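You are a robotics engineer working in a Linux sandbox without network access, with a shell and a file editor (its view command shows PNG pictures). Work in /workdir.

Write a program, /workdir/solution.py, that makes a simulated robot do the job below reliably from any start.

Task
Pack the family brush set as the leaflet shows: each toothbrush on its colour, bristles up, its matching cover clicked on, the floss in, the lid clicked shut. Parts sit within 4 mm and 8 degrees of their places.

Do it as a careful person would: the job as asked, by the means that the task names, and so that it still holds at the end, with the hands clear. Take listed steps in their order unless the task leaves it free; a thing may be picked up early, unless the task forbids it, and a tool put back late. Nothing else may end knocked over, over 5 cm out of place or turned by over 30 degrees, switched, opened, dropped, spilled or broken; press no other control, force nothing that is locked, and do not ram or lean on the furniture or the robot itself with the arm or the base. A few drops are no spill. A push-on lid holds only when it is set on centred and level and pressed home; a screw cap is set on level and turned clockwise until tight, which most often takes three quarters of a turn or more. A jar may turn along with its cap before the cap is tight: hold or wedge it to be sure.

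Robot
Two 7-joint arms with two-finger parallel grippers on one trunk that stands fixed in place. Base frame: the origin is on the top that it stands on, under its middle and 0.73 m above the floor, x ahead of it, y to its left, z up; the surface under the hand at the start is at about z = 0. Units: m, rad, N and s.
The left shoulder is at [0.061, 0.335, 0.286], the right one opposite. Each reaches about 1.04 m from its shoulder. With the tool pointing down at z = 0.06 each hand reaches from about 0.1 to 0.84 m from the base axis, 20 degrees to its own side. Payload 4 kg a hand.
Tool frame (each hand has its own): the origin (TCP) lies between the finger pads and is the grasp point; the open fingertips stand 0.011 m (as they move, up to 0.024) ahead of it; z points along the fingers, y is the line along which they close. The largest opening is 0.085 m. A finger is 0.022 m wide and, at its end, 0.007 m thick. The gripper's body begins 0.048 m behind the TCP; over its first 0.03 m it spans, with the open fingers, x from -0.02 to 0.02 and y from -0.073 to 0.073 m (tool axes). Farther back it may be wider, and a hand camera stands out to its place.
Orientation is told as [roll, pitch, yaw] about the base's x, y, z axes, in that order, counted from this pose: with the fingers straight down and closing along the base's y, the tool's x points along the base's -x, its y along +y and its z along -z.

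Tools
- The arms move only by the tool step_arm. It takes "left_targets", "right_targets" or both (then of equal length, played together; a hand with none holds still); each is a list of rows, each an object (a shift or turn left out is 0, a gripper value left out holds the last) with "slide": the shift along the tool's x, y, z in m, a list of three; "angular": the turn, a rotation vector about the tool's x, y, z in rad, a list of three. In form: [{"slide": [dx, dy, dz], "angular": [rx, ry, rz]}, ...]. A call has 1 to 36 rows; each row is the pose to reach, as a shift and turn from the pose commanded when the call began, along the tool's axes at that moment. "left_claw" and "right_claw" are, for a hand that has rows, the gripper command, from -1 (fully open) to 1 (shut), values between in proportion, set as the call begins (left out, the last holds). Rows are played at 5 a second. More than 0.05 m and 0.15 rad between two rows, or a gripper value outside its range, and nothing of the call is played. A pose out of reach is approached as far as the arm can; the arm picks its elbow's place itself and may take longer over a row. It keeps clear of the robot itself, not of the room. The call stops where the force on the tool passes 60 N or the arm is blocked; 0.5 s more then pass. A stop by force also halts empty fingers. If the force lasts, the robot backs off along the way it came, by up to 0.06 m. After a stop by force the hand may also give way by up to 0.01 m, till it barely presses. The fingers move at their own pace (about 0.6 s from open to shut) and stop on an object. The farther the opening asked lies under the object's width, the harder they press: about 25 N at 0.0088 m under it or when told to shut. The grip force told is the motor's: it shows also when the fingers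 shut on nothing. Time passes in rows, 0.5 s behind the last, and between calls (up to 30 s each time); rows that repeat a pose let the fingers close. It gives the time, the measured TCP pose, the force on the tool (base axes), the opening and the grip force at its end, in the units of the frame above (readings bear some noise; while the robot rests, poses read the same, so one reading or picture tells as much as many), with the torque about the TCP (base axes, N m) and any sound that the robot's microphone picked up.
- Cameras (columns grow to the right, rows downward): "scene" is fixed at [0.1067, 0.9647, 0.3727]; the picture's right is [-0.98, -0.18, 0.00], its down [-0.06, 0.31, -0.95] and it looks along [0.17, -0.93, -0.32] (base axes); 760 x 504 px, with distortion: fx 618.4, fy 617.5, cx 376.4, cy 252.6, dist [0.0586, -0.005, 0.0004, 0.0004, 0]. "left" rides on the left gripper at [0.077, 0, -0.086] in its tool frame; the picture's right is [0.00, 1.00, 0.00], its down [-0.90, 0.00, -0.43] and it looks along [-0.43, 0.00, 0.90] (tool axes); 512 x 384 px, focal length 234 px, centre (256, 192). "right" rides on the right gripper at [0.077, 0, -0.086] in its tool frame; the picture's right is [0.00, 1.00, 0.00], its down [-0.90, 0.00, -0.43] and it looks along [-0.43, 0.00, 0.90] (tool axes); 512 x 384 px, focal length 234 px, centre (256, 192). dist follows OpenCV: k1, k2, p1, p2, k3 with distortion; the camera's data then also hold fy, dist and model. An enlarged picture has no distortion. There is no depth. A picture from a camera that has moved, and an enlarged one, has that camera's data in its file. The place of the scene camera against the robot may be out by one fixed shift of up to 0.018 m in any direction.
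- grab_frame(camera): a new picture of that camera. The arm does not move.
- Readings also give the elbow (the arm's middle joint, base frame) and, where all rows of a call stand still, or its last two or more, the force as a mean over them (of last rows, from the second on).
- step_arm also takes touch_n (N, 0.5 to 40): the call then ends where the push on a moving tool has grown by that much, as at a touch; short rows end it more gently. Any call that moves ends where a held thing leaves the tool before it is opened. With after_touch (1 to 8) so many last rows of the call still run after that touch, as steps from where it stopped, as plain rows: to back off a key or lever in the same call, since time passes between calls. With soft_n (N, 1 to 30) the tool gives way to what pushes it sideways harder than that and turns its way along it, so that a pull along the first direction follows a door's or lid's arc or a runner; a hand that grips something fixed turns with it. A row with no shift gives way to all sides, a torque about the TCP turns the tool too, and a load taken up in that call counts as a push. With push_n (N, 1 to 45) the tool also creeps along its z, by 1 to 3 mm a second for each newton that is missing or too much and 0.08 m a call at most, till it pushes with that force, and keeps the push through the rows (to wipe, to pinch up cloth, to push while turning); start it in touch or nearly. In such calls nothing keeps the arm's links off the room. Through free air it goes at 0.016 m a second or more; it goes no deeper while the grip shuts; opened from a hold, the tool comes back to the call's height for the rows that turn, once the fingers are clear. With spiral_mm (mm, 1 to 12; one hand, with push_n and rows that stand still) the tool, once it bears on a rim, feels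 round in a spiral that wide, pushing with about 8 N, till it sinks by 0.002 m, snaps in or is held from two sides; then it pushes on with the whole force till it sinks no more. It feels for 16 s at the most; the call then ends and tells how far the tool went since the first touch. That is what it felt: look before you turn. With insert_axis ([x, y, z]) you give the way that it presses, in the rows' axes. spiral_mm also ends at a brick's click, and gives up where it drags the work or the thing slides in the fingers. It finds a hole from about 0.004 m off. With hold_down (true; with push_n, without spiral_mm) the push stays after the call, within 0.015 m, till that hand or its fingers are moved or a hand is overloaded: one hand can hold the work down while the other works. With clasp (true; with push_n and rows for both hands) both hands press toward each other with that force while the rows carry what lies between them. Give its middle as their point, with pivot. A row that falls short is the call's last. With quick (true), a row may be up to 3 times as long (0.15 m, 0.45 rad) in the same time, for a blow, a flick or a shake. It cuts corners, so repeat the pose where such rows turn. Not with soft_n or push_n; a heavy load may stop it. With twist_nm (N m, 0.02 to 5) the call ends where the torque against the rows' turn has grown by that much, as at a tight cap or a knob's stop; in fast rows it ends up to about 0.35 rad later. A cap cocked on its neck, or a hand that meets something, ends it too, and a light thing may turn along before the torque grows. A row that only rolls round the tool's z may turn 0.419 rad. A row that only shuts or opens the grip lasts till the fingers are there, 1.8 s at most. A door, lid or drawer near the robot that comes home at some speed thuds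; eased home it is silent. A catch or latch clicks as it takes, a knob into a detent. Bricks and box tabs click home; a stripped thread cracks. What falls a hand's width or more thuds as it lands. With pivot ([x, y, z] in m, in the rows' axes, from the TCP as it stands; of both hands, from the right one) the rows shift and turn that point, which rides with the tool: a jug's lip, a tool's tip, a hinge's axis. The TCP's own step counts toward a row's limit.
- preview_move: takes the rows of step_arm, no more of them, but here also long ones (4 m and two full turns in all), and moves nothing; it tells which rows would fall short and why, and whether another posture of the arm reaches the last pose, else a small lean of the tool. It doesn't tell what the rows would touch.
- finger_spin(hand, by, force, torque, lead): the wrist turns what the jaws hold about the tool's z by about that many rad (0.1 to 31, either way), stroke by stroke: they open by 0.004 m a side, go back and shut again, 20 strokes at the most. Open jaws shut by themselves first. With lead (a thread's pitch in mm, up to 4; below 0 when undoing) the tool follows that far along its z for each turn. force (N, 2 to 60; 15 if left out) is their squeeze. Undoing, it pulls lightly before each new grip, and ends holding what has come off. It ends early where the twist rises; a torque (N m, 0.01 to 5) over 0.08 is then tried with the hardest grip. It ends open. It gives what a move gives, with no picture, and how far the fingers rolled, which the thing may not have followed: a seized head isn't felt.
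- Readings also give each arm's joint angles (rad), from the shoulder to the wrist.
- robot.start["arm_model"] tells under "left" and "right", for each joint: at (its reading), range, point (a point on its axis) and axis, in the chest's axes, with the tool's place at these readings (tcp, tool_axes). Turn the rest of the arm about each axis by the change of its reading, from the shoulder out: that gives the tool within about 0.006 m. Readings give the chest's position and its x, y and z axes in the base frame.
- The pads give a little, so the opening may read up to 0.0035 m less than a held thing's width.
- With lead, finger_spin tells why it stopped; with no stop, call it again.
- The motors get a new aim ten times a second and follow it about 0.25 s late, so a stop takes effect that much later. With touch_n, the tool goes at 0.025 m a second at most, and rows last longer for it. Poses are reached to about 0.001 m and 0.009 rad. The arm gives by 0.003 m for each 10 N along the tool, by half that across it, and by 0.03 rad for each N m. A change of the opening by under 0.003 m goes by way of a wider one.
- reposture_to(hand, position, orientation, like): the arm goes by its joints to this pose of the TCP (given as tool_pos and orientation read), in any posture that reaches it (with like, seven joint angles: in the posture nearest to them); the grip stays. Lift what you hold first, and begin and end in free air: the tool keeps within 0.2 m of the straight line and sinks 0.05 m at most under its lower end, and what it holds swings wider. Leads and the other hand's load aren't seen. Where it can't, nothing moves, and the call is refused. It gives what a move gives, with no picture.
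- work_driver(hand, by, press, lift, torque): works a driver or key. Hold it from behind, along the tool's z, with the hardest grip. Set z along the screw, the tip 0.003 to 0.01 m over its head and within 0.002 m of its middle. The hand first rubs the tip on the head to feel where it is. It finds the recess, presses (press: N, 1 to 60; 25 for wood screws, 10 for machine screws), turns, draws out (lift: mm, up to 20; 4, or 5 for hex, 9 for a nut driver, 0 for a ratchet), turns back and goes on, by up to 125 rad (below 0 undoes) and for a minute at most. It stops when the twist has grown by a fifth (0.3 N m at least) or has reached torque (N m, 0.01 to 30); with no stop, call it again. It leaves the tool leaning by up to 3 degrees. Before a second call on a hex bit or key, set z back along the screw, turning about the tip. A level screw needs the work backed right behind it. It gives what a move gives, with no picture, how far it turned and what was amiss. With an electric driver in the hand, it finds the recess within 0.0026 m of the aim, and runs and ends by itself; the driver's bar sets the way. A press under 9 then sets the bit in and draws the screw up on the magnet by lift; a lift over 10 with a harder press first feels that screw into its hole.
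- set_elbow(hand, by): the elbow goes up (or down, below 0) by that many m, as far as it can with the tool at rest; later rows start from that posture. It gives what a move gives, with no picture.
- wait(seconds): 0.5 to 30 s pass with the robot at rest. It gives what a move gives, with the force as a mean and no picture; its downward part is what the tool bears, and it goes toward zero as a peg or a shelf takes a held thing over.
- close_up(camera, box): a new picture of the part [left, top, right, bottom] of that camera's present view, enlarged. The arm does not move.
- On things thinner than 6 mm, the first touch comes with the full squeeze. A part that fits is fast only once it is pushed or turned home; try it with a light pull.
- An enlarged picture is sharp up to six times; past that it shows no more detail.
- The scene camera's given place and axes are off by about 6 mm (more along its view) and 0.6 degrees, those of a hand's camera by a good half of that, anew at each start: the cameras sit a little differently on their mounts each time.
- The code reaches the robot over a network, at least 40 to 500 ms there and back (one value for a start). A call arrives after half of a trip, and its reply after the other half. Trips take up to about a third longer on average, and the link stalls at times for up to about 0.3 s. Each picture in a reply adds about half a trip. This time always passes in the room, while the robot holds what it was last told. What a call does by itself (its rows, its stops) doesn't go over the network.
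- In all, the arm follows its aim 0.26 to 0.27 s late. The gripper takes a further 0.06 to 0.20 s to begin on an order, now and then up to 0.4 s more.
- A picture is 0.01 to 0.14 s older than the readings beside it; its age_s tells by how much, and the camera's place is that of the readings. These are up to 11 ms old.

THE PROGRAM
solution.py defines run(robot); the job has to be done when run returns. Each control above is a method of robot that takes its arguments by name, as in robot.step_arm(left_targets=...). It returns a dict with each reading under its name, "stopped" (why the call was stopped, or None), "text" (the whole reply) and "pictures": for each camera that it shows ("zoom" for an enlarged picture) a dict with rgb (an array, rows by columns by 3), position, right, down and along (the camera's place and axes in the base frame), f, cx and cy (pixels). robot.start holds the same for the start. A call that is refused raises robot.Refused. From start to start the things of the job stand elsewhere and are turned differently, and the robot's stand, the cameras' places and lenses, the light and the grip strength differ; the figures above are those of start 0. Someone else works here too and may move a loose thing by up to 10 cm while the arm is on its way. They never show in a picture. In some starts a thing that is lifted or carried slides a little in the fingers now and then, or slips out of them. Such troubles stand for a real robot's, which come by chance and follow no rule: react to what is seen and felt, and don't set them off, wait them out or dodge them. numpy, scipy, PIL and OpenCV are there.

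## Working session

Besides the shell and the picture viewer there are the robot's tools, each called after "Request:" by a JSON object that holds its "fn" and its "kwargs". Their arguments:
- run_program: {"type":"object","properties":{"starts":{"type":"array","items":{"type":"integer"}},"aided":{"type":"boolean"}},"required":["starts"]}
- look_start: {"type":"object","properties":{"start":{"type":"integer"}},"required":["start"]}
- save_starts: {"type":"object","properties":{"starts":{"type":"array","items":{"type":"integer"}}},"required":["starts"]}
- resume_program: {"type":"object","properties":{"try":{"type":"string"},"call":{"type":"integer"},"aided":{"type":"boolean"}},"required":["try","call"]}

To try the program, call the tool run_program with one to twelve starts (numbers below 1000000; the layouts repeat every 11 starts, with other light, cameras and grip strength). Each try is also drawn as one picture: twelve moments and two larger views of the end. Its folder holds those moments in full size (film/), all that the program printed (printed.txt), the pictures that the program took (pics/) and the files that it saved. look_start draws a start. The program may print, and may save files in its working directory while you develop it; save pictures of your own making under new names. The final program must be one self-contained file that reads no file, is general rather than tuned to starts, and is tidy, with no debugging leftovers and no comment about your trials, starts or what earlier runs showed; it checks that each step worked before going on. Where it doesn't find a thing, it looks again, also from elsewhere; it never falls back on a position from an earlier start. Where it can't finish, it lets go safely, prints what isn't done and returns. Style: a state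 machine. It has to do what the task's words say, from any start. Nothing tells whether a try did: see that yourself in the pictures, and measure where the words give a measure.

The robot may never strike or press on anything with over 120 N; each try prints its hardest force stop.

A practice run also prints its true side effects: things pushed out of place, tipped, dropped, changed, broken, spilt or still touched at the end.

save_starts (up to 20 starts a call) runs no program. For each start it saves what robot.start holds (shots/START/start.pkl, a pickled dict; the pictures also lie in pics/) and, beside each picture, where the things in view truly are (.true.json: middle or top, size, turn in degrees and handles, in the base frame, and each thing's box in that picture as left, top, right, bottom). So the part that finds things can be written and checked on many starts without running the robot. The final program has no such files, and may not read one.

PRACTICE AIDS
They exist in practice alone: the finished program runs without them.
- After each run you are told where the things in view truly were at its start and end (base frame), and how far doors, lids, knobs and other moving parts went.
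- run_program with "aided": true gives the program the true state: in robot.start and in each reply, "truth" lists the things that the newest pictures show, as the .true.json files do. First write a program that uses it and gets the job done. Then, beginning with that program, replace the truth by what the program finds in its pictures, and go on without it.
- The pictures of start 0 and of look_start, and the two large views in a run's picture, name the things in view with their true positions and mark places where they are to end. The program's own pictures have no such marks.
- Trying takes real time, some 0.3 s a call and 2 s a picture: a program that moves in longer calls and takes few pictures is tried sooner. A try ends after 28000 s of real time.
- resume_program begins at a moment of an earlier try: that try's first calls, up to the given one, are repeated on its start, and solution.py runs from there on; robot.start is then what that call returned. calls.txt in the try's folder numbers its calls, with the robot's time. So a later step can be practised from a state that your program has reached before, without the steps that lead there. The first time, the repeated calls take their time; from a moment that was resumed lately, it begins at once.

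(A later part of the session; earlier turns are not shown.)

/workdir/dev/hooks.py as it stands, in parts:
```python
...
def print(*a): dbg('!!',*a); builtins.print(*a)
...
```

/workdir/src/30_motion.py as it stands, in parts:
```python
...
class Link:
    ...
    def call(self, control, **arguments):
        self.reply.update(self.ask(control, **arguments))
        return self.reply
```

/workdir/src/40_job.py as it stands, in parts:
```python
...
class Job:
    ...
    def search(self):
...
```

```bash
cd /workdir && sed -n '/SEAT lid/,$p' runs/031_start9/debug.txt | cut -c1-170;  sed -n '/SEAT lid/,$p' runs/030_start40/debug.txt | cut -c1-170; tail -15 runs/031_start5/calls.txt
```

```text
SEAT lid call 764 t 865
   in hand: chosen [-0.  -0.2 -0. ] rot [ 0.   0.  -0.1] ['0.98', '0.96', '0.98', '0.98'] slid [ 0.4 -0.1 -1.1] rot [-0.  -1.1 -0.1] pic 138 est [275.8 169.4  79.1] yaw -
   INJECTED no push
      step feel [274.7 169.9  68.4]
      step 771 [275.  170.   70.8] F [-0.4 -0.1  0.2] w 16.2 stopped in row 15 (right hand) 
      step 772 [275.  170.   70.8] F [-0.2  0.4  0. ] w 20.1  
SEARCH lid call 773 t 878
   examine lid pics [139, 140, 141] seat[ 0.2 -0.3  2.2] rot [-0.  -0.  -0.1] share 0.97/257 TRUE [275. 170.  37.] yaw 90.0 tilt 0
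PRESS lid call 783 t 884
   plan right cost 0.0 grip [ 0.   0.  30.6] z [0.0, 0.0, -1.0] x [1.0, -0.0, 0.0] w 0 open 0 to [274.7 170.1  49.2] yaw 90.0 tilt 0.0 (2 calls)
      step feel [274.9 170.5  80.5]
      step 790 [276.  171.4  82.3] F [-0.9 -0.2  2.2] w 0.0  
      step 791 [276.  171.5  82.2] F [ 0.  -0.9  5. ] w 0.0  
      step 792 [276.1 171.8  82.2] F [-0.6 -1.2  6.1] w 0.0  
      step 793 [276.2 171.8  82.1] F [-0.9 -0.7  8. ] w 0.0  
      step 794 [276.1 171.9  82.1] F [-0.3 -1.2 10.7] w 0.0  
      step 795 [276.1 171.8  82. ] F [-1.8 -2.1 12.8] w 0.0  
      step 796 [276.1 171.7  82. ] F [-0.6 -0.4 13.3] w 0.0  
      step 797 [276.1 171.7  82. ] F [ 0.2 -1.5 15.2] w 0.0  
      step 798 [275.9 171.7  80.7] F [-1.3 -2.2 17.4] w 0.0  snap
      step 799 [275.6 170.4  81.2] F [0.7 2.1 4.7] w 0.0  
      step 800 [275.6 170.1  81.2] F [0.7 2.  1.9] w 0.0  
      step 801 [275.6 170.   81.2] F [-0.2  2.6  3. ] w 0.0  
      step 802 [275.3 170.1  81.6] F [-0.1 -0.3 -0.5] w 0.0  
SEARCH lid call 803 t 903
   examine lid pics [142, 143, 144] seat[-0.8  0.4  0.9] rot [ 0.   0.  -0.2] share 0.96/261 TRUE [275. 169.  36.] yaw 90.0 tilt 0
FINISH lid call 813 t 908
   unwind left [-0.44, 0.286, 0.897, 1.576, -0.225, 1.386, 0.264] [-1.077, 0.229, 0.047, 1.557, -0.014, 1.358, 0.03] 4
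!! The set is packed and the lid has clicked shut.
calls 821 pics 145 clock 921.6 real 1108
SEAT lid call 867 t 1002
   in hand: chosen [ 0.  -0.1 -0.1] rot [ 0.  -0.1  0.1] ['0.91', '0.88', '0.85', '0.87'] slid [ 0.1 -0.1  0.1] rot [ 0.  -0.7  0. ] pic 155 est [224.4 122.8  78.5] yaw -
      step feel [225.4 116.9  69.7]
      step 874 [226.3 116.2  71.2] F [ 0.2 -0.7  0.4] w 16.0 stopped in row 15 (left hand): 
      step 875 [226.2 116.2  71. ] F [-0.7  0.3  2.9] w 16.0  
      step 876 [226.2 116.1  70.9] F [-0.7  0.5  6.4] w 16.0  
      step 877 [226.1 116.1  70.9] F [0.6 1.9 6.3] w 16.0  
      step 878 [226.  116.   70.9] F [1.1 2.5 9.7] w 16.0  
      step 879 [225.9 115.9  70.8] F [ 1.5  2.6 12.9] w 16.0  
      step 880 [225.9 115.9  70.7] F [ 0.1  2.4 15.1] w 16.0  
      step 881 [226.  116.5  70. ] F [-3.   1.3 15.6] w 16.0  snap
      step 882 [225.8 117.9  69.9] F [-0.1  0.  -0.1] w 16.0  
      step 883 [226.5 117.1  70. ] F [-0.5  0.  -0.3] w 20.0  
SEARCH lid call 884 t 1024
   examine lid pics [156, 157, 158] seat[-0.3  0.5  1. ] rot [-0.   0.   0.1] share 0.97/343 TRUE [226. 120.  36.] yaw 90.0 tilt 0
FINISH lid call 896 t 1035
!! The set is packed and the lid has clicked shut.
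calls 901 pics 159 clock 1044.2 real 1298
716 819.2 s close_up
717 819.5 s preview_move
718 821.1 s step_arm
719 821.2 s close_up
720 821.5 s preview_move
721 822.9 s step_arm
722 823.0 s close_up
723 823.6 s preview_move
724 829.8 s step_arm
725 831.4 s set_elbow
726 831.5 s preview_move
727 832.4 s step_arm
728 835.6 s reposture_to
729 835.7 s preview_move
730 836.8 s step_arm
```

```bash
cd /workdir && sed -n '/PICK pink cover/,/PICK blue cover/p' runs/031_start9/debug.txt | cut -c1-210 | head -150
```

```text
PICK pink cover call 419 t 462
   pick pink cover pics [82] [-0.2  0.2  0. ] rot [ 0. -0.  0.] share 0.98/108 TRUE [435. 349.  17.] yaw 7.0 tilt 0 bias [-1.  -0.9 -0.4]
      step feel [435.2 349.1  41.7]
      step 425 [435.2 348.5  41.3] F [0.  0.1 0.7] w 34.8  
      step 426 [435.2 348.4  42.3] F [-0.3  0.3 -0.4] w 18.8  
SEAT pink cover call 427 t 474
   look_at_brush pink brush pics [83] [-0.3 -0.2  0. ] rot [0. 0. 0.] share 0.99/142 
   in hand: chosen [0.  0.1 0. ] rot [ 0. -0. -0.] ['0.92', '0.94', '0.94', '0.90'] slid [0.  0.1 0.2] rot [-0.  -0.7 -0. ] pic 84 est [305.5 119.   57.7] yaw 90.3 tilt 0.4 TRUE [307. 118.  58.] yaw -90.0 tilt 
   INJECTED no push
      step feel [306.5  92.1  54. ]
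      step 435 [306.3  93.2  54.8] F [-0.7 -0.1 -0.6] w 18.8 stopped in row 9 (left hand):  
      step 436 [306.2  93.2  54.6] F [0.3 0.4 0.2] w 23.1  snap
VERIFY pink cover call 437 t 487
   unwind left [-0.105, 0.213, -0.798, 2.239, -0.019, 0.782, 1.77] [-1.07, 0.227, 0.056, 1.555, -0.016, 1.361, 0.033] 8
   verify pink cover pics [85, 86, 87] seat[-0.1  1.8  1.8] rot [-0.   0.  -0.2] share 0.68/125 TRUE [306.  93.  29.] yaw -90.0 tilt 0
   verify pink brush pics [85, 86, 87] seat[-0.   1.2 -0.5] rot [-0.  -0.  -0.1] share 0.54/431 TRUE [307. 170.  26.] yaw -90.0 tilt 0
SEARCH pink cover call 452 t 508
   unwind left [-0.593, 0.084, -0.845, 2.354, -0.108, 0.831, 2.265] [-1.126, 0.229, -0.014, 1.553, 0.0, 1.36, 0.016] 10
   examine pink cover pics [88, 89, 90] seat[0.2 1.4 1.7] rot [-0.   0.  -0.3] share 0.96/226 TRUE [306.  93.  29.] yaw -90.0 tilt 0
SEARCH pink brush call 468 t 532
   examine pink brush pics [91, 92, 93] seat[ 0.   1.4 -0.2] rot [-0.  -0.  -0.2] share 0.97/355 TRUE [307. 170.  26.] yaw -90.0 tilt 0
PRESS pink cover call 478 t 539
   plan left cost 0.0 grip [ 0.   0.  30.5] z [0.0, 0.0, -1.0] x [-1.0, 0.0, 0.0] w 0 open 0 to [304.9  93.8  27.4] yaw 89.8 tilt 0.0 (2 calls)
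      step feel [306.2  93.7  58.7]
      step 485 [306.3  93.6  59.9] F [0.  0.4 0. ] w 0.0  
      step 486 [306.5  93.3  59.8] F [-0.1 -1.   1.7] w 0.0  
      step 487 [306.6  93.2  59.7] F [0.  0.2 5.4] w 0.0  
      step 488 [306.7  92.9  59.3] F [-0.4  1.4  7.6] w 0.0  
      step 489 [306.9  92.8  59.1] F [-1.4  0.3 11.6] w 0.0  
      step 490 [307.   92.7  59. ] F [-0.8  0.9 13.4] w 0.0  
      step 491 [307.1  92.7  58.9] F [ 0.   0.7 17.6] w 0.0  
      step 492 [307.1  92.7  58.8] F [-0.9  0.2 18.7] w 0.0  
      step 493 [307.2  92.8  58.8] F [-0.6 -0.3 20.9] w 0.0  
      step 494 [306.3  94.7  59.6] F [ 0.  -1.4  3.4] w 0.0  
      step 495 [306.1  94.5  59.6] F [-0.1  1.2  2.9] w 0.0  
      step 496 [305.1  95.2  60.6] F [-0.4  0.5 -0.5] w 0.0  
VERIFY pink cover call 497 t 561
   verify pink cover pics [94, 95, 96] seat[1.  2.3 1.9] rot [-0.   0.  -0.9] share 0.66/122 TRUE [306.  94.  29.] yaw -91.0 tilt 0
   verify pink brush pics [94, 95, 96] seat[ 1.2  0.8 -0.3] rot [-0.  -0.  -0.7] share 0.54/440 TRUE [307. 171.  26.] yaw -91.0 tilt 0
SEARCH pink cover call 507 t 567
   examine pink cover pics [97, 98, 99] seat[-1.5 -1.6  1.5] rot [ 0.  -0.  -0.8] share 0.89/220 TRUE [306.  94.  29.] yaw -91.0 tilt 0
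SEARCH pink brush call 517 t 573
   examine pink brush pics [100, 101, 102] seat[ 1.1  1.  -0.1] rot [-0.  -0.  -0.7] share 0.98/347 TRUE [307. 171.  26.] yaw -91.0 tilt 0
   plan left cost 1.0 grip [ 0.   0.  25.3] z [0.0, 0.0, -1.0] x [-1.0, 0.0, 0.0] w 19 open 24 SEAT (2 calls)
PICK pink cover call 529 t 580
   pick pink cover pics [103] [-0. -0.  0.] rot [-0.  -0.   0.2] share 1.00/70 TRUE [306.  94.  29.] yaw -91.0 tilt 0 bias [ 0.9 -1.  -0.2]
      step feel [305.9  94.5  54. ]
      step 536 [305.9  94.4  53.6] F [ 0.  -0.3  0.9] w 24.1  
      step 537 [306.6  93.6  55. ] F [ 0.7 -1.2  1.2] w 19.2  
SEAT pink cover call 538 t 597
   look_at_brush pink brush pics [104] [0.8 0.2 0. ] rot [-0.  0.  0.] share 0.18/141 
!! Could not put it in its place and press it home (pink cover): its brush is not where it was
RECOVER pink cover call 543 t 606
SET_ASIDE pink cover call 543 t 606
      step feel [304.1  96.3  54.2]
      step 547 [304.4  97.1  59.6] F [ 0.   0.6 -1.1] w 19.2 stopped in row 10 (left hand): pop
      step 548 [304.4  97.   59.7] F [-0.1 -0.2  0.5] w 23.0  
VERIFY pink cover call 549 t 618
   unwind left [1.326, 0.164, 0.745, 2.269, 0.061, 0.82, -2.021] [-1.087, 0.229, 0.024, 1.557, 0.0, 1.358, 0.01] 9
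   verify pink cover pics [105, 106, 107] seat[-3.7 -0.6  1.7] rot [ 0.  -0.  -0.8] share 0.77/111 TRUE [307.  96.  29.] yaw -91.0 tilt 0
   verify pink brush pics [105, 106, 107] seat[ 3.6  0.7 -0.7] rot [-0.  -0.   0.3] share 0.97/299 TRUE [307. 173.  26.] yaw -90.0 tilt 0
SEARCH pink brush call 563 t 637
   unwind left [0.38, 0.136, -0.742, 2.295, 0.251, 0.895, -2.686] [-1.094, 0.229, 0.026, 1.553, -0.01, 1.361, 0.019] 9
   examine pink brush pics [108, 109, 110] seat[ 3.4  0.7 -0.4] rot [-0.  -0.   0.5] share 0.97/345 TRUE [307. 173.  26.] yaw -90.0 tilt 0
   plan left cost 0.3 grip [ 5.  0. 18.] z [0.0, 0.0, -1.0] x [-1.0, 0.0, 0.0] w 12 open 28 SEAT (2 calls)
PICK pink brush call 579 t 656
   pick pink brush pics [111] [ 0.1 -0.3  0. ] rot [ 0. -0. -0.] share 1.00/93 TRUE [307. 173.  26.] yaw -90.0 tilt 0 bias [-1.1  0.9 -0.1]
      step feel [307.  177.9  43.2]
      step 586 [307.  177.6  46.2] F [0.2 1.1 1.4] w 28.4 stopped in row 7 (left hand):  
!! Could not take it (pink brush): the fingers met something
RECOVER pink brush call 586 t 670
      step 587 [307.  177.6  46.2] F [ 0.5 -0.8  0.4] w 32.5  
SEARCH pink brush call 588 t 673
   unwind left [-0.812, 0.192, -1.173, 2.321, 0.019, 0.77, 1.721] [-1.122, 0.227, -0.012, 1.555, -0.002, 1.358, 0.012] 9
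   examine pink brush pics [112, 113, 114] seat[ 3.6  0.9 -0.7] rot [-0.  -0.   0.4] share 0.98/355 TRUE [307. 173.  26.] yaw -90.0 tilt 0
   plan left cost 0.8 grip [16.  0. 20.] z [0.0, 0.0, -1.0] x [-1.0, 0.0, 0.0] w 12 open 28 SEAT (2 calls)
PICK pink brush call 607 t 698
   pick pink brush pics [115] [ 0.1 -0.2  0. ] rot [ 0.  -0.   0.1] share 0.99/104 TRUE [307. 173.  26.] yaw -90.0 tilt 0 bias [-1.   1.  -0.3]
      step feel [306.9 189.2  44.8]
      step 613 [306.7 190.3  46.1] F [0.3 0.6 4.3] w 27.5  
      step 614 [307.8 190.1  46.4] F [ 1.5 -0.1  3.3] w 12.0  
SEAT pink brush call 615 t 710
   in hand: chosen [0. 0. 0.] rot [0. 0. 0.] ['0.51', '0.52', '0.51', '0.52'] slid [-0.5  0.2  1.1] rot [ 0.   0.3 -0.1] pic 116 est [307.  169.7  55.6] yaw 89.9 tilt 0.1 TRUE [308. 169.  56.] yaw -90.0 tilt 0
!! Could not put it in its place and press it home (pink brush): it cannot be made out in the hand
RECOVER pink brush call 618 t 712
SET_ASIDE pink brush call 618 t 712
      step feel [306.8 189.1  45.2]
      step 621 [307.1 188.1  46.4] F [-0.4  0.   1.3] w 12.0 stopped in row 10 (left hand): 
      step 622 [307.1 189.   47.3] F [ 0.1 -0.3  0.3] w 16.1  
VERIFY pink brush call 623 t 720
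   verify pink brush pics [117, 118, 119] seat[ 1.9  0.4 -0.3] rot [-0.  -0.   0.4] share 0.91/265 TRUE [307. 171.  26.] yaw -90.0 tilt 0
PRESS pink cover call 633 t 726
   plan left cost 0.0 grip [ 0.   0.  30.5] z [0.0, 0.0, -1.0] x [-1.0, 0.0, 0.0] w 0 open 0 to [306.7  95.7  27.4] yaw 90.4 tilt 0.0 (2 calls)
      step feel [307.9  95.7  58.6]
      step 640 [307.5  95.4  59.7] F [ 0.4 -0.1  2.2] w 0.0  
      step 641 [307.7  95.2  59.4] F [-0.9  0.2  4.6] w 0.0  
      step 642 [307.9  95.   59.3] F [-0.9  0.8  8.2] w 0.0  
      step 643 [308.1  95.   58.9] F [-0.1  0.4 10.7] w 0.0  
      step 644 [307.6  95.1  57.9] F [-0.4  0.3 10.4] w 0.0  snap
      step 645 [307.2  95.3  58.2] F [ 1.  -0.5  2.4] w 0.0  
      step 646 [306.8  95.6  58.6] F [-0.1 -0.9  0.1] w 0.0  
VERIFY pink cover call 647 t 741
   verify covered pink brush pics [120, 121, 122] seat[ 2.1  0.6 -0.4] rot [-0.  -0.   0.4] share 0.87/387 TRUE [307. 172.  26.] yaw -90.0 tilt 0
   plan left cost 0.0 grip [ 0.   0.  25.3] z [0.0, 0.0, -1.0] x [-1.0, 0.0, 0.0] w 19 open 35 SEAT (2 calls)
PICK blue cover call 659 t 747
```

```bash
cd /workdir && grep -h "heard\|snap\|pop\|thud" runs/0{28,29,30,31}_*/debug.txt | grep -oE "(heard .* t|[a-z]+ *$)" | sort | uniq -c | sort -rn | head; grep -n "clicks" src/*.py
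```

```text
    110 snap
     15 pop
src/30_motion.py:233:    def press(self, force, lowest, clicks):
src/30_motion.py:238:            if push[2] >= force or self.pose[2, 3] <= lowest or self.link.clicks > clicks:
src/30_motion.py:272:    """The robot, with its newest readings and the number of clicks heard so far."""
src/30_motion.py:275:        self.robot, self.reply, self.clicks = robot, dict(robot.start), 0
src/30_motion.py:282:        self.clicks += any(sound in str(reply.get("heard")) for sound in ("snap", "click"))
src/35_parts.py:68:    clicks: bool = False
src/35_parts.py:103:             entry=0.011, top=(0, 6.75), force=20, turning=turning_grips(COVER_BOX), clicks=True, symmetric=True)
src/35_parts.py:109:           entry=0.02, top=(0, 6.85), force=20, clicks=True, symmetric=True)
src/38_cell.py:204:        part.packed = is_near(np.eye(4), self.offset(part), SEAT_DISTANCE, SEAT_ANGLE) and part.clicked == part.kind.clicks
src/40_job.py:259:        clicks, self.verified = link.clicks, False
src/40_job.py:262:            arm.press(part.kind.force, tool[2, 3] - 0.004, clicks)
src/40_job.py:264:            if part.kind is LID and link.clicks == clicks:
src/40_job.py:268:            part.clicked |= part.kind.clicks and link.clicks > clicks
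```

```bash
cd /workdir && grep -n "pop" runs/0{2,3}*_*/debug.txt | cut -c1-170; grep -h "heard" runs/0*/debug.txt | cut -c1-60 | sed 's/ t .*//' | sort | uniq -c
```

```text
runs/028_start23/debug.txt:145:      step 413 [277.3  85.5  57.1] F [ 0.6  0.4 -0.7] w 18.6  pop
runs/028_start23/debug.txt:187:      step 499 [308.5  91.7  54.7] F [ 0.9 -0.5  0.2] w 18.8  pop
runs/028_start29/debug.txt:251:      step 629 [287.1  40.8  53.9] F [-0.8  0.3 -0.4] w 18.7  pop
runs/028_start30/debug.txt:179:      step 487 [307.1  -8.7  53.9] F [-0.6 -1.   2.5] w 18.6  pop
runs/028_start30/debug.txt:221:      step 582 [336.2  -8.1  53.9] F [0.3 0.2 2.2] w 19.2  pop
runs/029_start26/debug.txt:222:      step 607 [307.4  -5.1  52.2] F [ 1.7 -0.6  4.3] w 19.1  pop
runs/029_start31/debug.txt:236:      step 600 [308.6  91.4  54.1] F [ 0.6 -0.2  1.7] w 18.9  pop
runs/030_start35/debug.txt:200:      step 593 [ 277.8 -105.6   54. ] F [-0.2  0.4  1.5] w 19.3  pop
runs/030_start36/debug.txt:204:      step 582 [ 278.4 -109.6   51.2] F [ 2.1 -0.9  3.5] w 18.9  pop
runs/030_start36/debug.txt:230:      step 624 [ 305.5 -105.6   53.5] F [0.5 0.3 1.1] w 18.6  pop
runs/030_start36/debug.txt:266:      step 688 [ 337.9 -110.8   53.1] F [ 0.8 -0.7  4.9] w 18.9  pop
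runs/030_start40/debug.txt:272:      step 714 [256.8  41.2  54.1] F [-0.1 -0.7  0.5] w 19.0  pop
runs/030_start40/debug.txt:293:      step 751 [287.4  44.6  52.5] F [ 0.9 -0.1  0.4] w 18.9  pop
runs/031_start9/debug.txt:139:      step 399 [276.8  93.4  51.7] F [-0.1 -0.8  0.1] w 19.0  pop
runs/031_start9/debug.txt:200:      step 547 [304.4  97.1  59.6] F [ 0.   0.6 -1.1] w 19.2 stopped in row 10 (left hand): pop
```

```bash
cd /workdir && for f in 028_start23 028_start29 028_start30 029_start26 030_start36 030_start40 031_start9; do echo "=== $f"; grep -B7 -A4 "  pop$" runs/$f/debug.txt | cut -c1-150; done
```

```text
=== 028_start23
      step 407 [280.3  84.   58.2] F [ 0.1 -0.6  3.6] w 18.6  
      step 408 [280.3  84.   57.9] F [-0.6  0.7  7.7] w 18.6  
      step 409 [280.4  83.7  57.9] F [-1.   0.   7.7] w 18.6  
      step 410 [280.5  83.5  57.7] F [-1.1  0.4 10. ] w 18.6  
      step 411 [280.   83.7  56.8] F [-2.5 -1.7 11.1] w 18.6  snap
      step 412 [279.9  85.1  57.1] F [0.2 0.3 1.1] w 18.6  
      step steer [278.2  85.9  57.4]
      step 413 [277.3  85.5  57.1] F [ 0.6  0.4 -0.7] w 18.6  pop
      step 414 [278.   86.5  57.2] F [0.8 1.  0.2] w 18.6  
      step 415 [278.8  86.1  57. ] F [ 0.1 -0.3 -0.3] w 22.6  snap
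VERIFY green cover call 416 t 508
   unwind left [-0.171, 0.229, -0.871, 2.236, 0.009, 0.787, 1.752] [-1.066, 0.229, 0.061, 1.555, -0.017, 1.361, 0.033] 9
--
      step 493 [305.9  91.5  55.9] F [ 1.2 -0.3  4.6] w 19.2  
      step 494 [306.1  91.3  55.8] F [0.3 0.7 8.2] w 19.2  
      step 495 [306.4  91.4  54.8] F [0.2 0.4 6.8] w 19.2  snap
      step 496 [306.   91.2  54.9] F [ 1.4 -0.2  2.7] w 19.2  
      step 497 [306.2  89.8  54.8] F [-0.2  0.6  0. ] w 18.8  
      step steer [308.3  92.1  53.8]
      step 498 [308.2  93.2  54.9] F [-0.9  0.3 -0.3] w 18.8  
      step 499 [308.5  91.7  54.7] F [ 0.9 -0.5  0.2] w 18.8  pop
      step 500 [308.5  91.7  54.7] F [-0.3  0.6 -0.9] w 22.9  snap
VERIFY pink cover call 501 t 632
   verify covered pink brush pics [89, 90, 91] seat[ 0.7 -0.4  1.5] rot [ 0. -0. -0.] share 0.89/391 TRUE [309. 170.  26.] yaw -90.0 tilt 0
PICK blue cover call 513 t 642
=== 028_start29
      step 623 [288.6  41.2  54.9] F [0.8 0.7 3.9] w 18.7  
      step 624 [288.8  40.9  54.7] F [-0.9  0.4  8. ] w 18.7  
      step 625 [288.9  40.9  54.6] F [-0.1  1.5  9.2] w 18.7  
      step 626 [288.3  41.1  53.5] F [-0.4  1.  10.9] w 18.7  snap
      step 627 [287.5  42.   53.9] F [ 0.8 -1.2  0.1] w 18.7  
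      step steer [287.8  40.4  53.4]
      step 628 [288.4  40.2  53.8] F [-0.2  0.4  0.9] w 18.7  
      step 629 [287.1  40.8  53.9] F [-0.8  0.3 -0.4] w 18.7  pop
      step 630 [287.1  40.8  53.8] F [0.3 0.6 0.6] w 22.5  snap
VERIFY blue cover call 631 t 735
   verify covered blue brush pics [107, 108, 109] seat[-0.1  0.6 -0.4] rot [ 0.  -0.   0.3] share 0.90/381 TRUE [287. 119.  26.] yaw -90.0 tilt 0
   verify covered green brush pics [107, 108, 109] seat[-2.3  0.9 -0.8] rot [ 0.  -0.   0.4] share 0.95/421 TRUE [227. 117.  26.] yaw -90.0 tilt 0
=== 028_start30
      step 481 [308.7  -8.7  53.8] F [-0.1 -0.7  4.4] w 18.6  
      step 482 [308.8  -8.6  53.7] F [-1.2 -0.7  6.4] w 18.6  
      step 483 [309.   -8.7  53.5] F [-0.1  0.9  8.9] w 18.6  
      step 484 [308.4  -9.   52.5] F [ 0.3  0.9 10. ] w 18.6  snap
      step 485 [308.1  -8.8  52.7] F [0.6 0.8 2.2] w 18.6  
      step 486 [307.8  -7.5  52.6] F [0.7 0.7 1.1] w 18.6  
      step steer [307.5  -8.   52.1]
      step 487 [307.1  -8.7  53.9] F [-0.6 -1.   2.5] w 18.6  pop
      step 488 [308.1  -8.5  53.9] F [-0.1  0.   2.3] w 18.6  
      step 489 [308.   -8.5  52.8] F [0.1 0.5 0.1] w 22.4  snap
VERIFY pink cover call 490 t 547
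   verify covered pink brush pics [92, 93, 94] seat[-0.5  0.8  1.1] rot [-0.   0.   0.6] share 0.88/457 TRUE [307.  69.  26.] yaw -90.0 tilt 0
--
      step 575 [337.3  -9.7  53.3] F [0.7 1.3 8. ] w 19.2  
      step 576 [337.6  -9.9  53.2] F [0.2 0.6 9.7] w 19.2  
      step 577 [337.7 -10.   53. ] F [ 0.9  1.4 11.5] w 19.2  
      step 578 [338.  -10.2  52.7] F [ 1.1  1.3 13.3] w 19.2  
      step 579 [338.  -10.5  52.6] F [ 1.5  0.3 14.7] w 19.2  snap
      step 580 [337.3  -9.6  53.2] F [ 1.8 -0.5  4.8] w 19.2  
      step 581 [336.8  -8.8  53.4] F [ 2.1 -1.5  2.5] w 19.2  
      step 582 [336.2  -8.1  53.9] F [0.3 0.2 2.2] w 19.2  pop
      step 583 [336.1  -8.1  54. ] F [0.2 0.9 1.4] w 19.2  
      step steer [337.7  -8.9  52.2]
      step 584 [337.5  -9.   54.1] F [ 0.2 -0.3  0.4] w 19.2  
      step 585 [337.5  -9.   54. ] F [-0.3 -0.3  0.5] w 23.5  
=== 029_start26
      step feel [306.9  -5.6  51.8]
      step 601 [306.4  -5.3  52.5] F [-0.3 -0.3  0.7] w 19.1 stopped in row 9 (right hand): 
      step 602 [306.5  -5.1  52.4] F [0.5 0.8 2.6] w 19.1  
      step 603 [306.5  -5.   52.2] F [0.9 0.  6.5] w 19.1  
      step 604 [306.5  -4.9  52.2] F [-0.2 -0.2  6.9] w 19.1  
      step 605 [306.7  -4.9  52.1] F [-0.5  0.3  8.2] w 19.1  
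      step 606 [307.7  -4.9  51.3] F [ 1.  -0.7  9.8] w 19.1  snap
      step 607 [307.4  -5.1  52.2] F [ 1.7 -0.6  4.3] w 19.1  pop
      step 608 [306.9  -6.5  52.8] F [ 0.2 -0.3  1.1] w 19.1  
      step steer [307.8  -5.3  51.3]
      step 609 [307.7  -5.9  52.4] F [ 0.3 -0.2  2.5] w 19.1  
      step 610 [308.2  -5.   52.4] F [ 0.4 -0.2  2.8] w 19.1  
=== 030_start36
      step 575 [ 277.4 -109.5   52.1] F [0.2 0.  1.1] w 18.9  
      step 576 [ 277.5 -109.6   51.9] F [ 1. -1.  1.] w 18.9  
      step 577 [ 277.6 -109.8   51.8] F [-0.6  0.9  4.8] w 18.9  
      step 578 [ 277.5 -110.    51.7] F [0.5 1.5 6.3] w 18.9  
      step 579 [ 277.6 -110.    51.6] F [ 0.8 -0.3  7.4] w 18.9  
      step 580 [ 277.8 -110.1   51.7] F [-0.6  1.9 10.9] w 18.9  
      step 581 [ 278.3 -110.4   50.7] F [ 0.6 -0.2 12. ] w 18.9  snap
      step 582 [ 278.4 -109.6   51.2] F [ 2.1 -0.9  3.5] w 18.9  pop
      step 583 [ 277.3 -108.9   52.2] F [ 0.4 -0.4  3.7] w 18.9  
      step 584 [ 277.4 -108.8   52.3] F [ 0.1 -0.1  0.1] w 18.9  
      step steer [ 277.7 -108.7   51.6]
      step 585 [ 277.4 -108.8   52.5] F [0.3 0.2 0.4] w 22.8  
--
      step 617 [ 306.3 -107.    54. ] F [0.7 0.5 6.2] w 18.6  
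      step 618 [ 306.5 -107.    53.9] F [0.1 0.  8. ] w 18.6  
      step 619 [ 306.9 -107.3   53.9] F [-1.4  1.4 10. ] w 18.6  
      step 620 [ 306.8 -107.2   53.8] F [-0.8 -0.6 11. ] w 18.6  
      step 621 [ 306.9 -106.9   53.1] F [ 0.2  0.4 12.1] w 18.6  snap
      step 622 [ 306.4 -106.4   53.2] F [ 1.1 -0.6  2.9] w 18.6  
      step 623 [ 306.1 -106.1   53.3] F [ 2.1 -1.3  3.3] w 18.6  
      step 624 [ 305.5 -105.6   53.5] F [0.5 0.3 1.1] w 18.6  pop
      step steer [ 308.3 -107.2   53. ]
      step 625 [ 307.9 -107.3   54.4] F [-0.9 -0.1  2.2] w 18.6  
      step 626 [ 308.9 -107.2   54.5] F [-0.7 -1.1  0.9] w 18.6  
      step 627 [ 308.9 -107.2   54.4] F [ 0.3  0.1 -0.5] w 23.4  snap
--
      step 681 [ 337.9 -110.9   53.2] F [ 0.8 -0.7  2.9] w 18.9  
      step 682 [ 338.  -111.1   53. ] F [0.2 0.3 5.1] w 18.9  
      step 683 [ 338.2 -111.1   53. ] F [1.1 0.1 6.6] w 18.9  
      step 684 [ 338.2 -111.3   52.8] F [0.2 1.6 9.3] w 18.9  
      step 685 [ 338.3 -111.2   52.8] F [-0.7  0.3 10.6] w 18.9  
      step 686 [ 338.4 -111.2   52.7] F [ 0.8  0.7 12.5] w 18.9  
      step 687 [ 338.5 -111.3   51.7] F [ 1.2  1.4 12.9] w 18.9  snap
      step 688 [ 337.9 -110.8   53.1] F [ 0.8 -0.7  4.9] w 18.9  pop
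      step 689 [ 336.8 -110.1   53. ] F [ 0.3 -0.3  3.1] w 18.9  
      step 690 [ 336.8 -110.1   53. ] F [ 0.6 -0.6  3. ] w 18.9  
      step 691 [ 336.5 -109.1   53.4] F [ 0.1 -0.8  1.2] w 18.9  
      step steer [ 337.9 -108.5   51.8]
=== 030_start40
      step 708 [258.8  43.5  54.4] F [-0.4  0.4  0. ] w 19.0  
      step 709 [258.1  42.8  53.9] F [0.3 0.4 1.2] w 19.0  
      step 710 [258.3  43.3  53.6] F [ 0.4 -0.1  3.6] w 19.0  
      step 711 [258.6  43.   53.3] F [-0.6  0.2  9.7] w 19.0  
      step 712 [258.7  42.4  52.7] F [-1.1  0.9 11.1] w 19.0  snap
      step 713 [258.5  42.6  52.9] F [-0.3  0.  -0.4] w 19.0  
      step steer [257.9  41.1  53.3]
      step 714 [256.8  41.2  54.1] F [-0.1 -0.7  0.5] w 19.0  pop
      step 715 [258.3  41.7  53.9] F [ 0.2 -0.7  3. ] w 19.0  
      step 716 [258.1  41.9  53.8] F [-0.5  0.   0.3] w 23.2  snap
VERIFY pink cover call 717 t 843
   verify case pics [128, 129, 130] [-0.9 -0.2 -0.1] rot [-0.   0.   0.1] share 0.77/893 
--
   in hand: chosen [-0.4  0.   0.1] rot [ 0.  -0.1  0. ] ['0.98', '0.97', '0.97', '0.97'] slid [-0.6  0.  -0.1] rot [ 0.  -1.2  0. ] pic 133 est [288.
      step feel [287.4  45.4  53.4]
      step 746 [288.7  43.8  53.7] F [-0.1  0.2 -0.4] w 18.9  
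      step 747 [288.7  43.6  53.4] F [-0.1  0.1  2.2] w 18.9  
      step 748 [288.4  43.8  53. ] F [ 0.  -0.5  5.8] w 18.9  
      step 749 [288.6  43.7  52.9] F [-0.5  0.5  8.3] w 18.9  
      step 750 [288.2  43.9  52.1] F [-0.1 -0.3  8.1] w 18.9  snap
      step 751 [287.4  44.6  52.5] F [ 0.9 -0.1  0.4] w 18.9  pop
      step steer [287.9  46.1  52.9]
      step 752 [287.5  45.5  51.8] F [1.2 0.  1.6] w 18.9  
      step 753 [288.1  46.5  52.2] F [-0.1 -0.3  0.7] w 18.9  
      step 754 [289.5  46.2  51.7] F [ 2.7 -0.6  2.8] w 22.9  snap
=== 031_start9
      step 393 [279.9  92.3  52.9] F [-0.9  0.3  2.4] w 19.0  
      step 394 [279.8  92.1  52.7] F [-0.3  0.   4.7] w 19.0  
      step 395 [279.9  92.2  52.5] F [ 0.  -0.4  8.8] w 19.0  
      step 396 [279.7  92.6  51.5] F [-1.1 -1.   8.8] w 19.0  snap
      step 397 [279.7  92.6  51.7] F [-0.3  0.   1.3] w 19.0  
      step steer [277.7  92.7  52.5]
      step 398 [277.8  92.1  52.1] F [1.1 0.2 0. ] w 19.0  
      step 399 [276.8  93.4  51.7] F [-0.1 -0.8  0.1] w 19.0  pop
      step 400 [278.   93.1  52.4] F [1.9 0.8 1.6] w 22.9  snap
VERIFY green cover call 401 t 438
   unwind left [-0.105, 0.209, -0.792, 2.246, -0.026, 0.773, 1.785] [-1.079, 0.229, 0.044, 1.555, -0.014, 1.36, 0.033] 8
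   verify covered green brush pics [79, 80, 81] seat[ 0.1  1.3 -1.2] rot [-0.   0.   0.1] share 0.90/362 TRUE [277. 169.  26.] yaw -90.0 tilt 0
```

```bash
cd /workdir && grep -c "step steer" runs/0{28,29,30,31}_*/debug.txt | tr '\n' ' '; grep -l "pop" runs/*/calls.txt runs/*/printed.txt | head; head -5 runs/031_start9/calls.txt; grep -n "steer" src/*.py
```

```text
runs/028_start23/debug.txt:4 runs/028_start26/debug.txt:0 runs/028_start27/debug.txt:4 runs/028_start28/debug.txt:4 runs/028_start29/debug.txt:4 runs/028_start30/debug.txt:4 runs/029_start26/debug.txt:4 runs/029_start31/debug.txt:3 runs/029_start32/debug.txt:4 runs/029_start33/debug.txt:3 runs/029_start35/debug.txt:4 runs/029_start36/debug.txt:4 runs/030_start26/debug.txt:4 runs/030_start31/debug.txt:4 runs/030_start34/debug.txt:0 runs/030_start35/debug.txt:4 runs/030_start36/debug.txt:4 runs/030_start37/debug.txt:4 runs/030_start38/debug.txt:4 runs/030_start40/debug.txt:4 runs/031_start1/debug.txt:0 runs/031_start5/debug.txt:1 runs/031_start9/debug.txt:1 1 0.1 s preview_move
2 5.5 s step_arm
3 8.5 s step_arm
4 8.8 s preview_move
5 14.0 s step_arm
src/30_motion.py:227:    def steer(self, spot):
src/40_job.py:251:            arm.steer((arm.case @ part.seat)[:3, 3] - arm.pose[:3, :3] @ self.held[:3, 3])
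```

```bash
cd /workdir && cat > /tmp/pops.py <<'EOF'
import re,glob,sys
import numpy as np
for f in sorted(glob.glob('/workdir/runs/0*/debug.txt')):
    run=int(f.split('/')[3][:3])
    if run<int(sys.argv[1]): continue
    txt=open(f).read()
    for m in re.finditer(r'^(SEAT|PRESS) (\w+ cover|lid) call.*?(?=^[A-Z])',txt,re.S|re.M):
        b=m.group(0)
        if 'snap' not in b and 'pop' not in b: continue
        hand=re.search(r'est \[.*?\] yaw (\S+) tilt (\S+)',b)
        out=[];seen=False;p0=None
        for l in b.split('\n'):
            if 'steer' in l: out.append('|steer')
            s=re.match(r'\s+step \d+ \[(.*?)\] F \[(.*?)\] w (\S+)(.*)',l)
            if not s: continue
            p=np.array(s[1].split(),float);F=np.array(s[2].split(),float)
            if 'snap' in s[4] and not seen: seen=True;p0=p;w0=float(s[3])
            if seen: out.append(f"{'|open ' if float(s[3])>w0+2 else ''}{p[2]-p0[2]:+.1f}:{F[2]:.0f}/{np.hypot(*F[:2]):.0f}"+(' POP' if 'pop' in s[4] else '')+(' SNAP' if 'snap' in s[4] else ''))
        print(f.split('/')[3],m[1][0],m[2][:6].ljust(6),hand[2] if hand else '-',' '.join(out))
EOF
python3 /tmp/pops.py 20 | grep -v " lid " | cut -c1-190
```

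```text
028_start23 S orange 0.3 +0.0:9/2 SNAP +0.4:-0/0 |steer +0.3:-0/1 +0.3:0/0 |open +0.2:0/1
028_start23 S green  0.1 +0.0:11/3 SNAP +0.3:1/0 |steer +0.3:-1/1 POP +0.4:0/1 |open +0.2:-0/0 SNAP
028_start23 S pink c 0.1 +0.0:7/0 SNAP +0.1:3/1 +0.0:0/1 |steer +0.1:-0/1 -0.1:0/1 POP |open -0.1:-1/1 SNAP
028_start23 S blue c 0.1 +0.0:14/2 SNAP +0.4:1/1 |steer +0.5:-0/1 +0.8:1/1 |open +0.7:0/0
028_start27 S orange 0.2 +0.0:8/2 SNAP +0.5:1/1 |steer +0.5:0/0 |open +0.4:1/1
028_start27 S green  0.3 +0.0:8/1 SNAP +0.1:2/1 +0.2:1/0 |steer +1.2:-1/1 |open +1.3:1/1
028_start27 S pink c 0.1 +0.0:11/0 SNAP +0.0:1/0 |steer +0.1:-1/0 |open +0.0:0/1
028_start27 S blue c 0.1 +0.0:11/1 SNAP +0.0:1/1 |steer +0.2:1/1 +0.2:0/1 |open -0.3:1/2
028_start28 S orange 0.3 +0.0:9/1 SNAP +0.2:4/1 +0.2:1/1 |steer +0.9:1/1 +1.1:-0/1 |open +0.9:-0/0
028_start28 S green  0.2 +0.0:9/1 SNAP +0.1:3/1 +0.2:0/1 |steer +0.6:-0/1 +0.5:0/0 |open +0.5:-1/1
028_start28 S pink c 0.2 +0.0:9/0 SNAP +0.5:3/2 +0.6:2/1 +0.6:1/0 |steer +0.7:-1/0 +0.6:1/1 |open +0.5:-1/1
028_start28 S blue c 0.3 +0.0:10/1 SNAP +0.2:3/2 +0.3:2/0 |steer +0.3:1/0 |open +0.2:0/1
028_start29 S orange 0.3 +0.0:9/0 SNAP +0.2:2/0 +1.2:-1/0 |steer +1.2:-0/1 +1.0:0/0 |open +1.0:0/0
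028_start29 S green  0.2 +0.0:9/2 SNAP +0.3:0/1 |steer +0.4:1/1 |open +0.3:-0/1
028_start29 S pink c 0.2 +0.0:11/2 SNAP +0.2:4/2 +0.5:2/1 +1.3:-0/0 |steer +1.5:0/1 +1.5:0/2 |open +1.5:0/1
028_start29 S blue c 0.2 +0.0:11/1 SNAP +0.4:0/1 |steer +0.3:1/0 +0.4:-0/1 POP |open +0.3:1/1 SNAP
028_start30 S orange 0.2 +0.0:12/1 SNAP +0.3:2/2 +1.5:1/0 |steer +0.6:1/1 +0.6:1/1 |open +0.6:-0/1
028_start30 S green  0.1 +0.0:9/1 SNAP +0.2:2/0 +0.5:0/1 |steer +0.5:1/0 |open +0.3:0/0
028_start30 S pink c 0.2 +0.0:10/1 SNAP +0.2:2/1 +0.1:1/1 |steer +1.4:2/1 POP +1.4:2/0 |open +0.3:0/1 SNAP
028_start30 S blue c 0.1 +0.0:15/2 SNAP +0.6:5/2 +0.8:2/3 +1.3:2/0 POP +1.4:1/1 |steer +1.5:0/0 |open +1.4:0/0
029_start26 S orange 0.3 +0.0:10/2 SNAP +0.2:3/1 +0.4:1/1 |steer +0.5:0/1 +0.7:-0/1 |open +0.7:-0/1
029_start26 S green  0.4 +0.0:13/2 SNAP +0.4:1/1 |steer +0.4:1/2 +0.4:2/1 |open -1.0:-1/1
029_start26 S pink c 0.3 +0.0:10/1 SNAP +0.9:4/2 POP +1.5:1/0 |steer +1.1:2/0 +1.1:3/0 |open +0.6:1/1 SNAP
029_start26 S blue c 0.3 +0.0:12/2 SNAP +0.2:2/1 +0.2:1/1 |steer +1.5:1/0 +1.5:2/0 |open +0.3:0/0
029_start31 S orange 0.1 +0.0:11/1 SNAP +0.2:1/1 |steer +0.3:1/0 |open +0.2:0/1
029_start31 S green  0.1 +0.0:12/1 SNAP +0.3:-1/1 |steer +0.2:0/0 |open +0.2:-0/0
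029_start31 S pink c 0.1 +0.0:11/1 SNAP +0.2:3/1 +1.0:1/3 |steer +0.8:0/1 +1.4:2/1 POP |open +1.3:1/1
029_start31 P blue c - +0.0:10/0 SNAP +0.2:3/0 +0.4:1/0
029_start32 S orange 0.1 +0.0:9/2 SNAP +0.3:0/1 |steer +0.3:0/0 +0.2:2/1 |open -0.7:1/1
029_start32 S green  0.0 +0.0:8/1 SNAP +0.3:1/0 |steer +0.4:3/1 |open +0.3:0/1
029_start32 S pink c 0.3 +0.0:10/1 SNAP +0.6:-0/1 |steer +0.4:0/0 |open +0.3:0/1
029_start32 S blue c 0.2 +0.0:10/1 SNAP +0.3:3/2 +0.7:0/0 |steer +0.8:0/1 +0.7:-1/1 |open +0.9:0/1
029_start33 P orange - +0.0:8/1 SNAP +0.4:-0/1
029_start33 S green  0.3 +0.0:8/1 SNAP +0.1:1/1 |steer +0.1:3/1 +0.2:4/1 |open -0.4:-0/1
029_start33 S pink c 0.3 +0.0:7/2 SNAP +0.1:0/1 |steer +0.1:0/0 |open +0.0:0/1
029_start33 S blue c 0.1 +0.0:9/1 SNAP +0.1:3/1 +0.0:1/1 |steer +0.3:-0/0 -0.1:-0/0 |open -0.1:-0/0
029_start35 S orange 0.3 +0.0:9/0 SNAP +0.4:2/1 +0.5:1/1 |steer +0.2:1/1 |open +0.1:-0/1
029_start35 S green  0.4 +0.0:9/2 SNAP +0.1:3/0 -0.1:3/0 -0.1:1/1 |steer +0.2:0/1 +1.1:-1/0 |open +1.1:0/1
029_start35 S pink c 0.2 +0.0:11/1 SNAP +0.0:0/0 |steer +0.5:-0/1 |open +0.2:0/1
029_start35 S blue c 2.2 +0.0:11/2 SNAP +0.4:5/2 +0.3:3/1 +1.4:-1/0 |steer +1.2:-0/1 +1.0:0/1 |open +1.1:1/0
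029_start36 S orange 0.2 +0.0:9/1 SNAP +0.1:0/1 |steer +0.2:0/0 |open +0.2:-0/0
029_start36 S green  0.2 +0.0:9/2 SNAP +0.2:1/0 |steer +0.4:0/1 |open +0.8:0/0
029_start36 S pink c 0.4 +0.0:8/0 SNAP +0.1:1/2 |steer +0.1:0/2 +0.0:3/0 |open +0.0:1/1
029_start36 S blue c 0.1 +0.0:9/1 SNAP +0.2:3/1 +0.2:1/1 |steer +0.1:1/0 |open +0.1:1/0
030_start26 S orange 0.2 +0.0:9/2 SNAP +0.1:4/0 +1.1:-1/1 |steer +1.0:-0/1 +0.8:0/1 |open +0.8:0/0
030_start26 S green  0.1 +0.0:12/1 SNAP +0.3:3/1 +1.0:-1/1 |steer +1.0:-1/1 +0.9:-0/0 |open +0.8:-0/1
030_start26 S pink c 1.4 +0.0:8/2 SNAP +0.2:0/1 |steer +0.3:0/1 +0.5:1/1 |open +0.8:1/1
030_start26 S blue c 0.4 +0.0:10/2 SNAP +0.9:0/0 |steer +0.4:0/0 |open +0.4:-1/0
030_start31 S orange 0.4 +0.0:8/1 SNAP +0.1:3/0 +1.1:-1/1 |steer +1.2:1/0 |open +1.2:0/1
030_start31 S green  0.4 +0.0:8/1 SNAP +0.2:1/0 |steer +0.1:0/0 |open +0.0:-1/1
030_start31 S pink c 0.2 +0.0:10/0 SNAP +0.4:1/1 |steer +0.1:4/1 +0.1:3/0 |open +0.1:0/0
030_start31 S blue c 1.0 +0.0:11/1 SNAP +0.3:1/0 |steer +0.3:1/0 +0.3:0/0 |open +0.4:-0/1
030_start35 S orange 0.3 +0.0:10/1 SNAP +0.4:3/2 +0.5:1/0 |steer +0.6:1/0 +0.6:-1/1 |open +0.5:0/1
030_start35 S green  0.1 +0.0:11/2 SNAP +0.5:1/0 |steer +0.6:-0/0 +1.7:2/0 POP |open +1.7:-1/1
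030_start35 S pink c 0.3 +0.0:9/1 SNAP +0.3:0/2 |steer +0.1:3/1 |open +0.0:0/1
030_start35 S blue c 0.2 +0.0:9/1 SNAP +0.3:3/1 +0.1:3/1 +0.2:1/1 |steer +0.4:0/1 +0.6:-0/1 |open +0.6:-1/0
030_start36 S orange 0.8 +0.0:11/2 SNAP +0.1:3/2 +0.2:1/0 |steer |open +0.2:1/1
030_start36 S green  0.2 +0.0:12/1 SNAP +0.5:4/2 POP +1.5:4/1 +1.6:0/0 |steer |open +1.8:0/0
030_start36 S pink c 0.2 +0.0:12/0 SNAP +0.1:3/1 +0.2:3/2 +0.4:1/1 POP |steer +1.3:2/1 +1.4:1/1 |open +1.3:-0/0 SNAP
030_start36 S blue c 0.2 +0.0:13/2 SNAP +1.4:5/1 POP +1.3:3/0 +1.3:3/1 +1.7:1/1 |steer +2.6:0/0 +2.4:1/1 |open +2.5:0/1
030_start37 S orange 0.4 +0.0:10/2 SNAP +0.3:1/0 |steer +0.2:1/1 |open +0.1:0/0
030_start37 S green  0.5 +0.0:8/0 SNAP +0.3:0/0 |steer +0.5:1/0 |open +0.4:1/0
030_start37 S pink c 0.2 +0.0:12/1 SNAP +0.1:0/1 |steer +0.4:0/1 |open +0.3:0/1
030_start37 S blue c 0.1 +0.0:9/1 SNAP +0.2:2/1 +0.2:4/0 +1.0:-0/1 |steer |open +0.8:-1/0
030_start38 S orange 0.2 +0.0:10/1 SNAP +0.2:3/0 +0.3:-0/0 |steer |open +0.2:1/1
030_start38 S green  0.0 +0.0:9/1 SNAP +0.2:2/1 |steer +0.2:2/0 +0.1:-1/1 |open +0.1:1/1
030_start38 S pink c 0.4 +0.0:10/0 SNAP +0.2:4/0 +0.3:0/0 |steer +0.4:0/1 |open +0.3:-0/1
030_start38 S blue c 0.2 +0.0:8/1 SNAP +0.2:3/1 +0.5:1/1 |steer +0.8:1/1 +0.7:2/0 |open +0.7:-0/1
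030_start40 S orange 0.4 +0.0:12/1 SNAP +0.3:0/0 |steer +0.5:0/0 |open +0.5:-0/1
030_start40 S green  0.1 +0.0:8/1 SNAP +0.5:1/0 |steer +0.4:1/0 +0.4:-0/1 |open +0.4:-0/1
030_start40 S pink c 0.3 +0.0:11/1 SNAP +0.2:-0/0 |steer +1.4:0/1 POP +1.2:3/1 |open +1.1:0/0 SNAP
030_start40 S blue c 0.2 +0.0:8/0 SNAP +0.4:0/1 POP |steer -0.3:2/1 +0.1:1/0 |open -0.4:3/3 SNAP
031_start1 S orange 0.2 +0.0:0/0 SNAP
031_start5 P orange - +0.0:9/1 SNAP +0.3:3/1 +0.5:-0/1
031_start5 S green  0.3 +0.0:9/1 SNAP +0.0:3/1 +0.2:0/1 |steer +0.0:1/1 |open +0.0:0/0
031_start5 P pink c - +0.0:9/0 SNAP +0.4:0/1
031_start5 P blue c - +0.0:9/0 SNAP +0.2:3/1 +0.3:2/1 +0.6:0/1
031_start9 P orange - +0.0:8/1 SNAP +0.4:1/0
031_start9 S green  0.2 +0.0:9/1 SNAP +0.2:1/0 |steer +0.6:0/1 +0.2:0/1 POP |open +0.9:2/2 SNAP
031_start9 S pink c 0.4 +0.0:0/0 SNAP
031_start9 P pink c - +0.0:10/0 SNAP +0.3:2/1 +0.7:0/1
031_start9 P blue c - +0.0:10/2 SNAP +0.4:1/0
```

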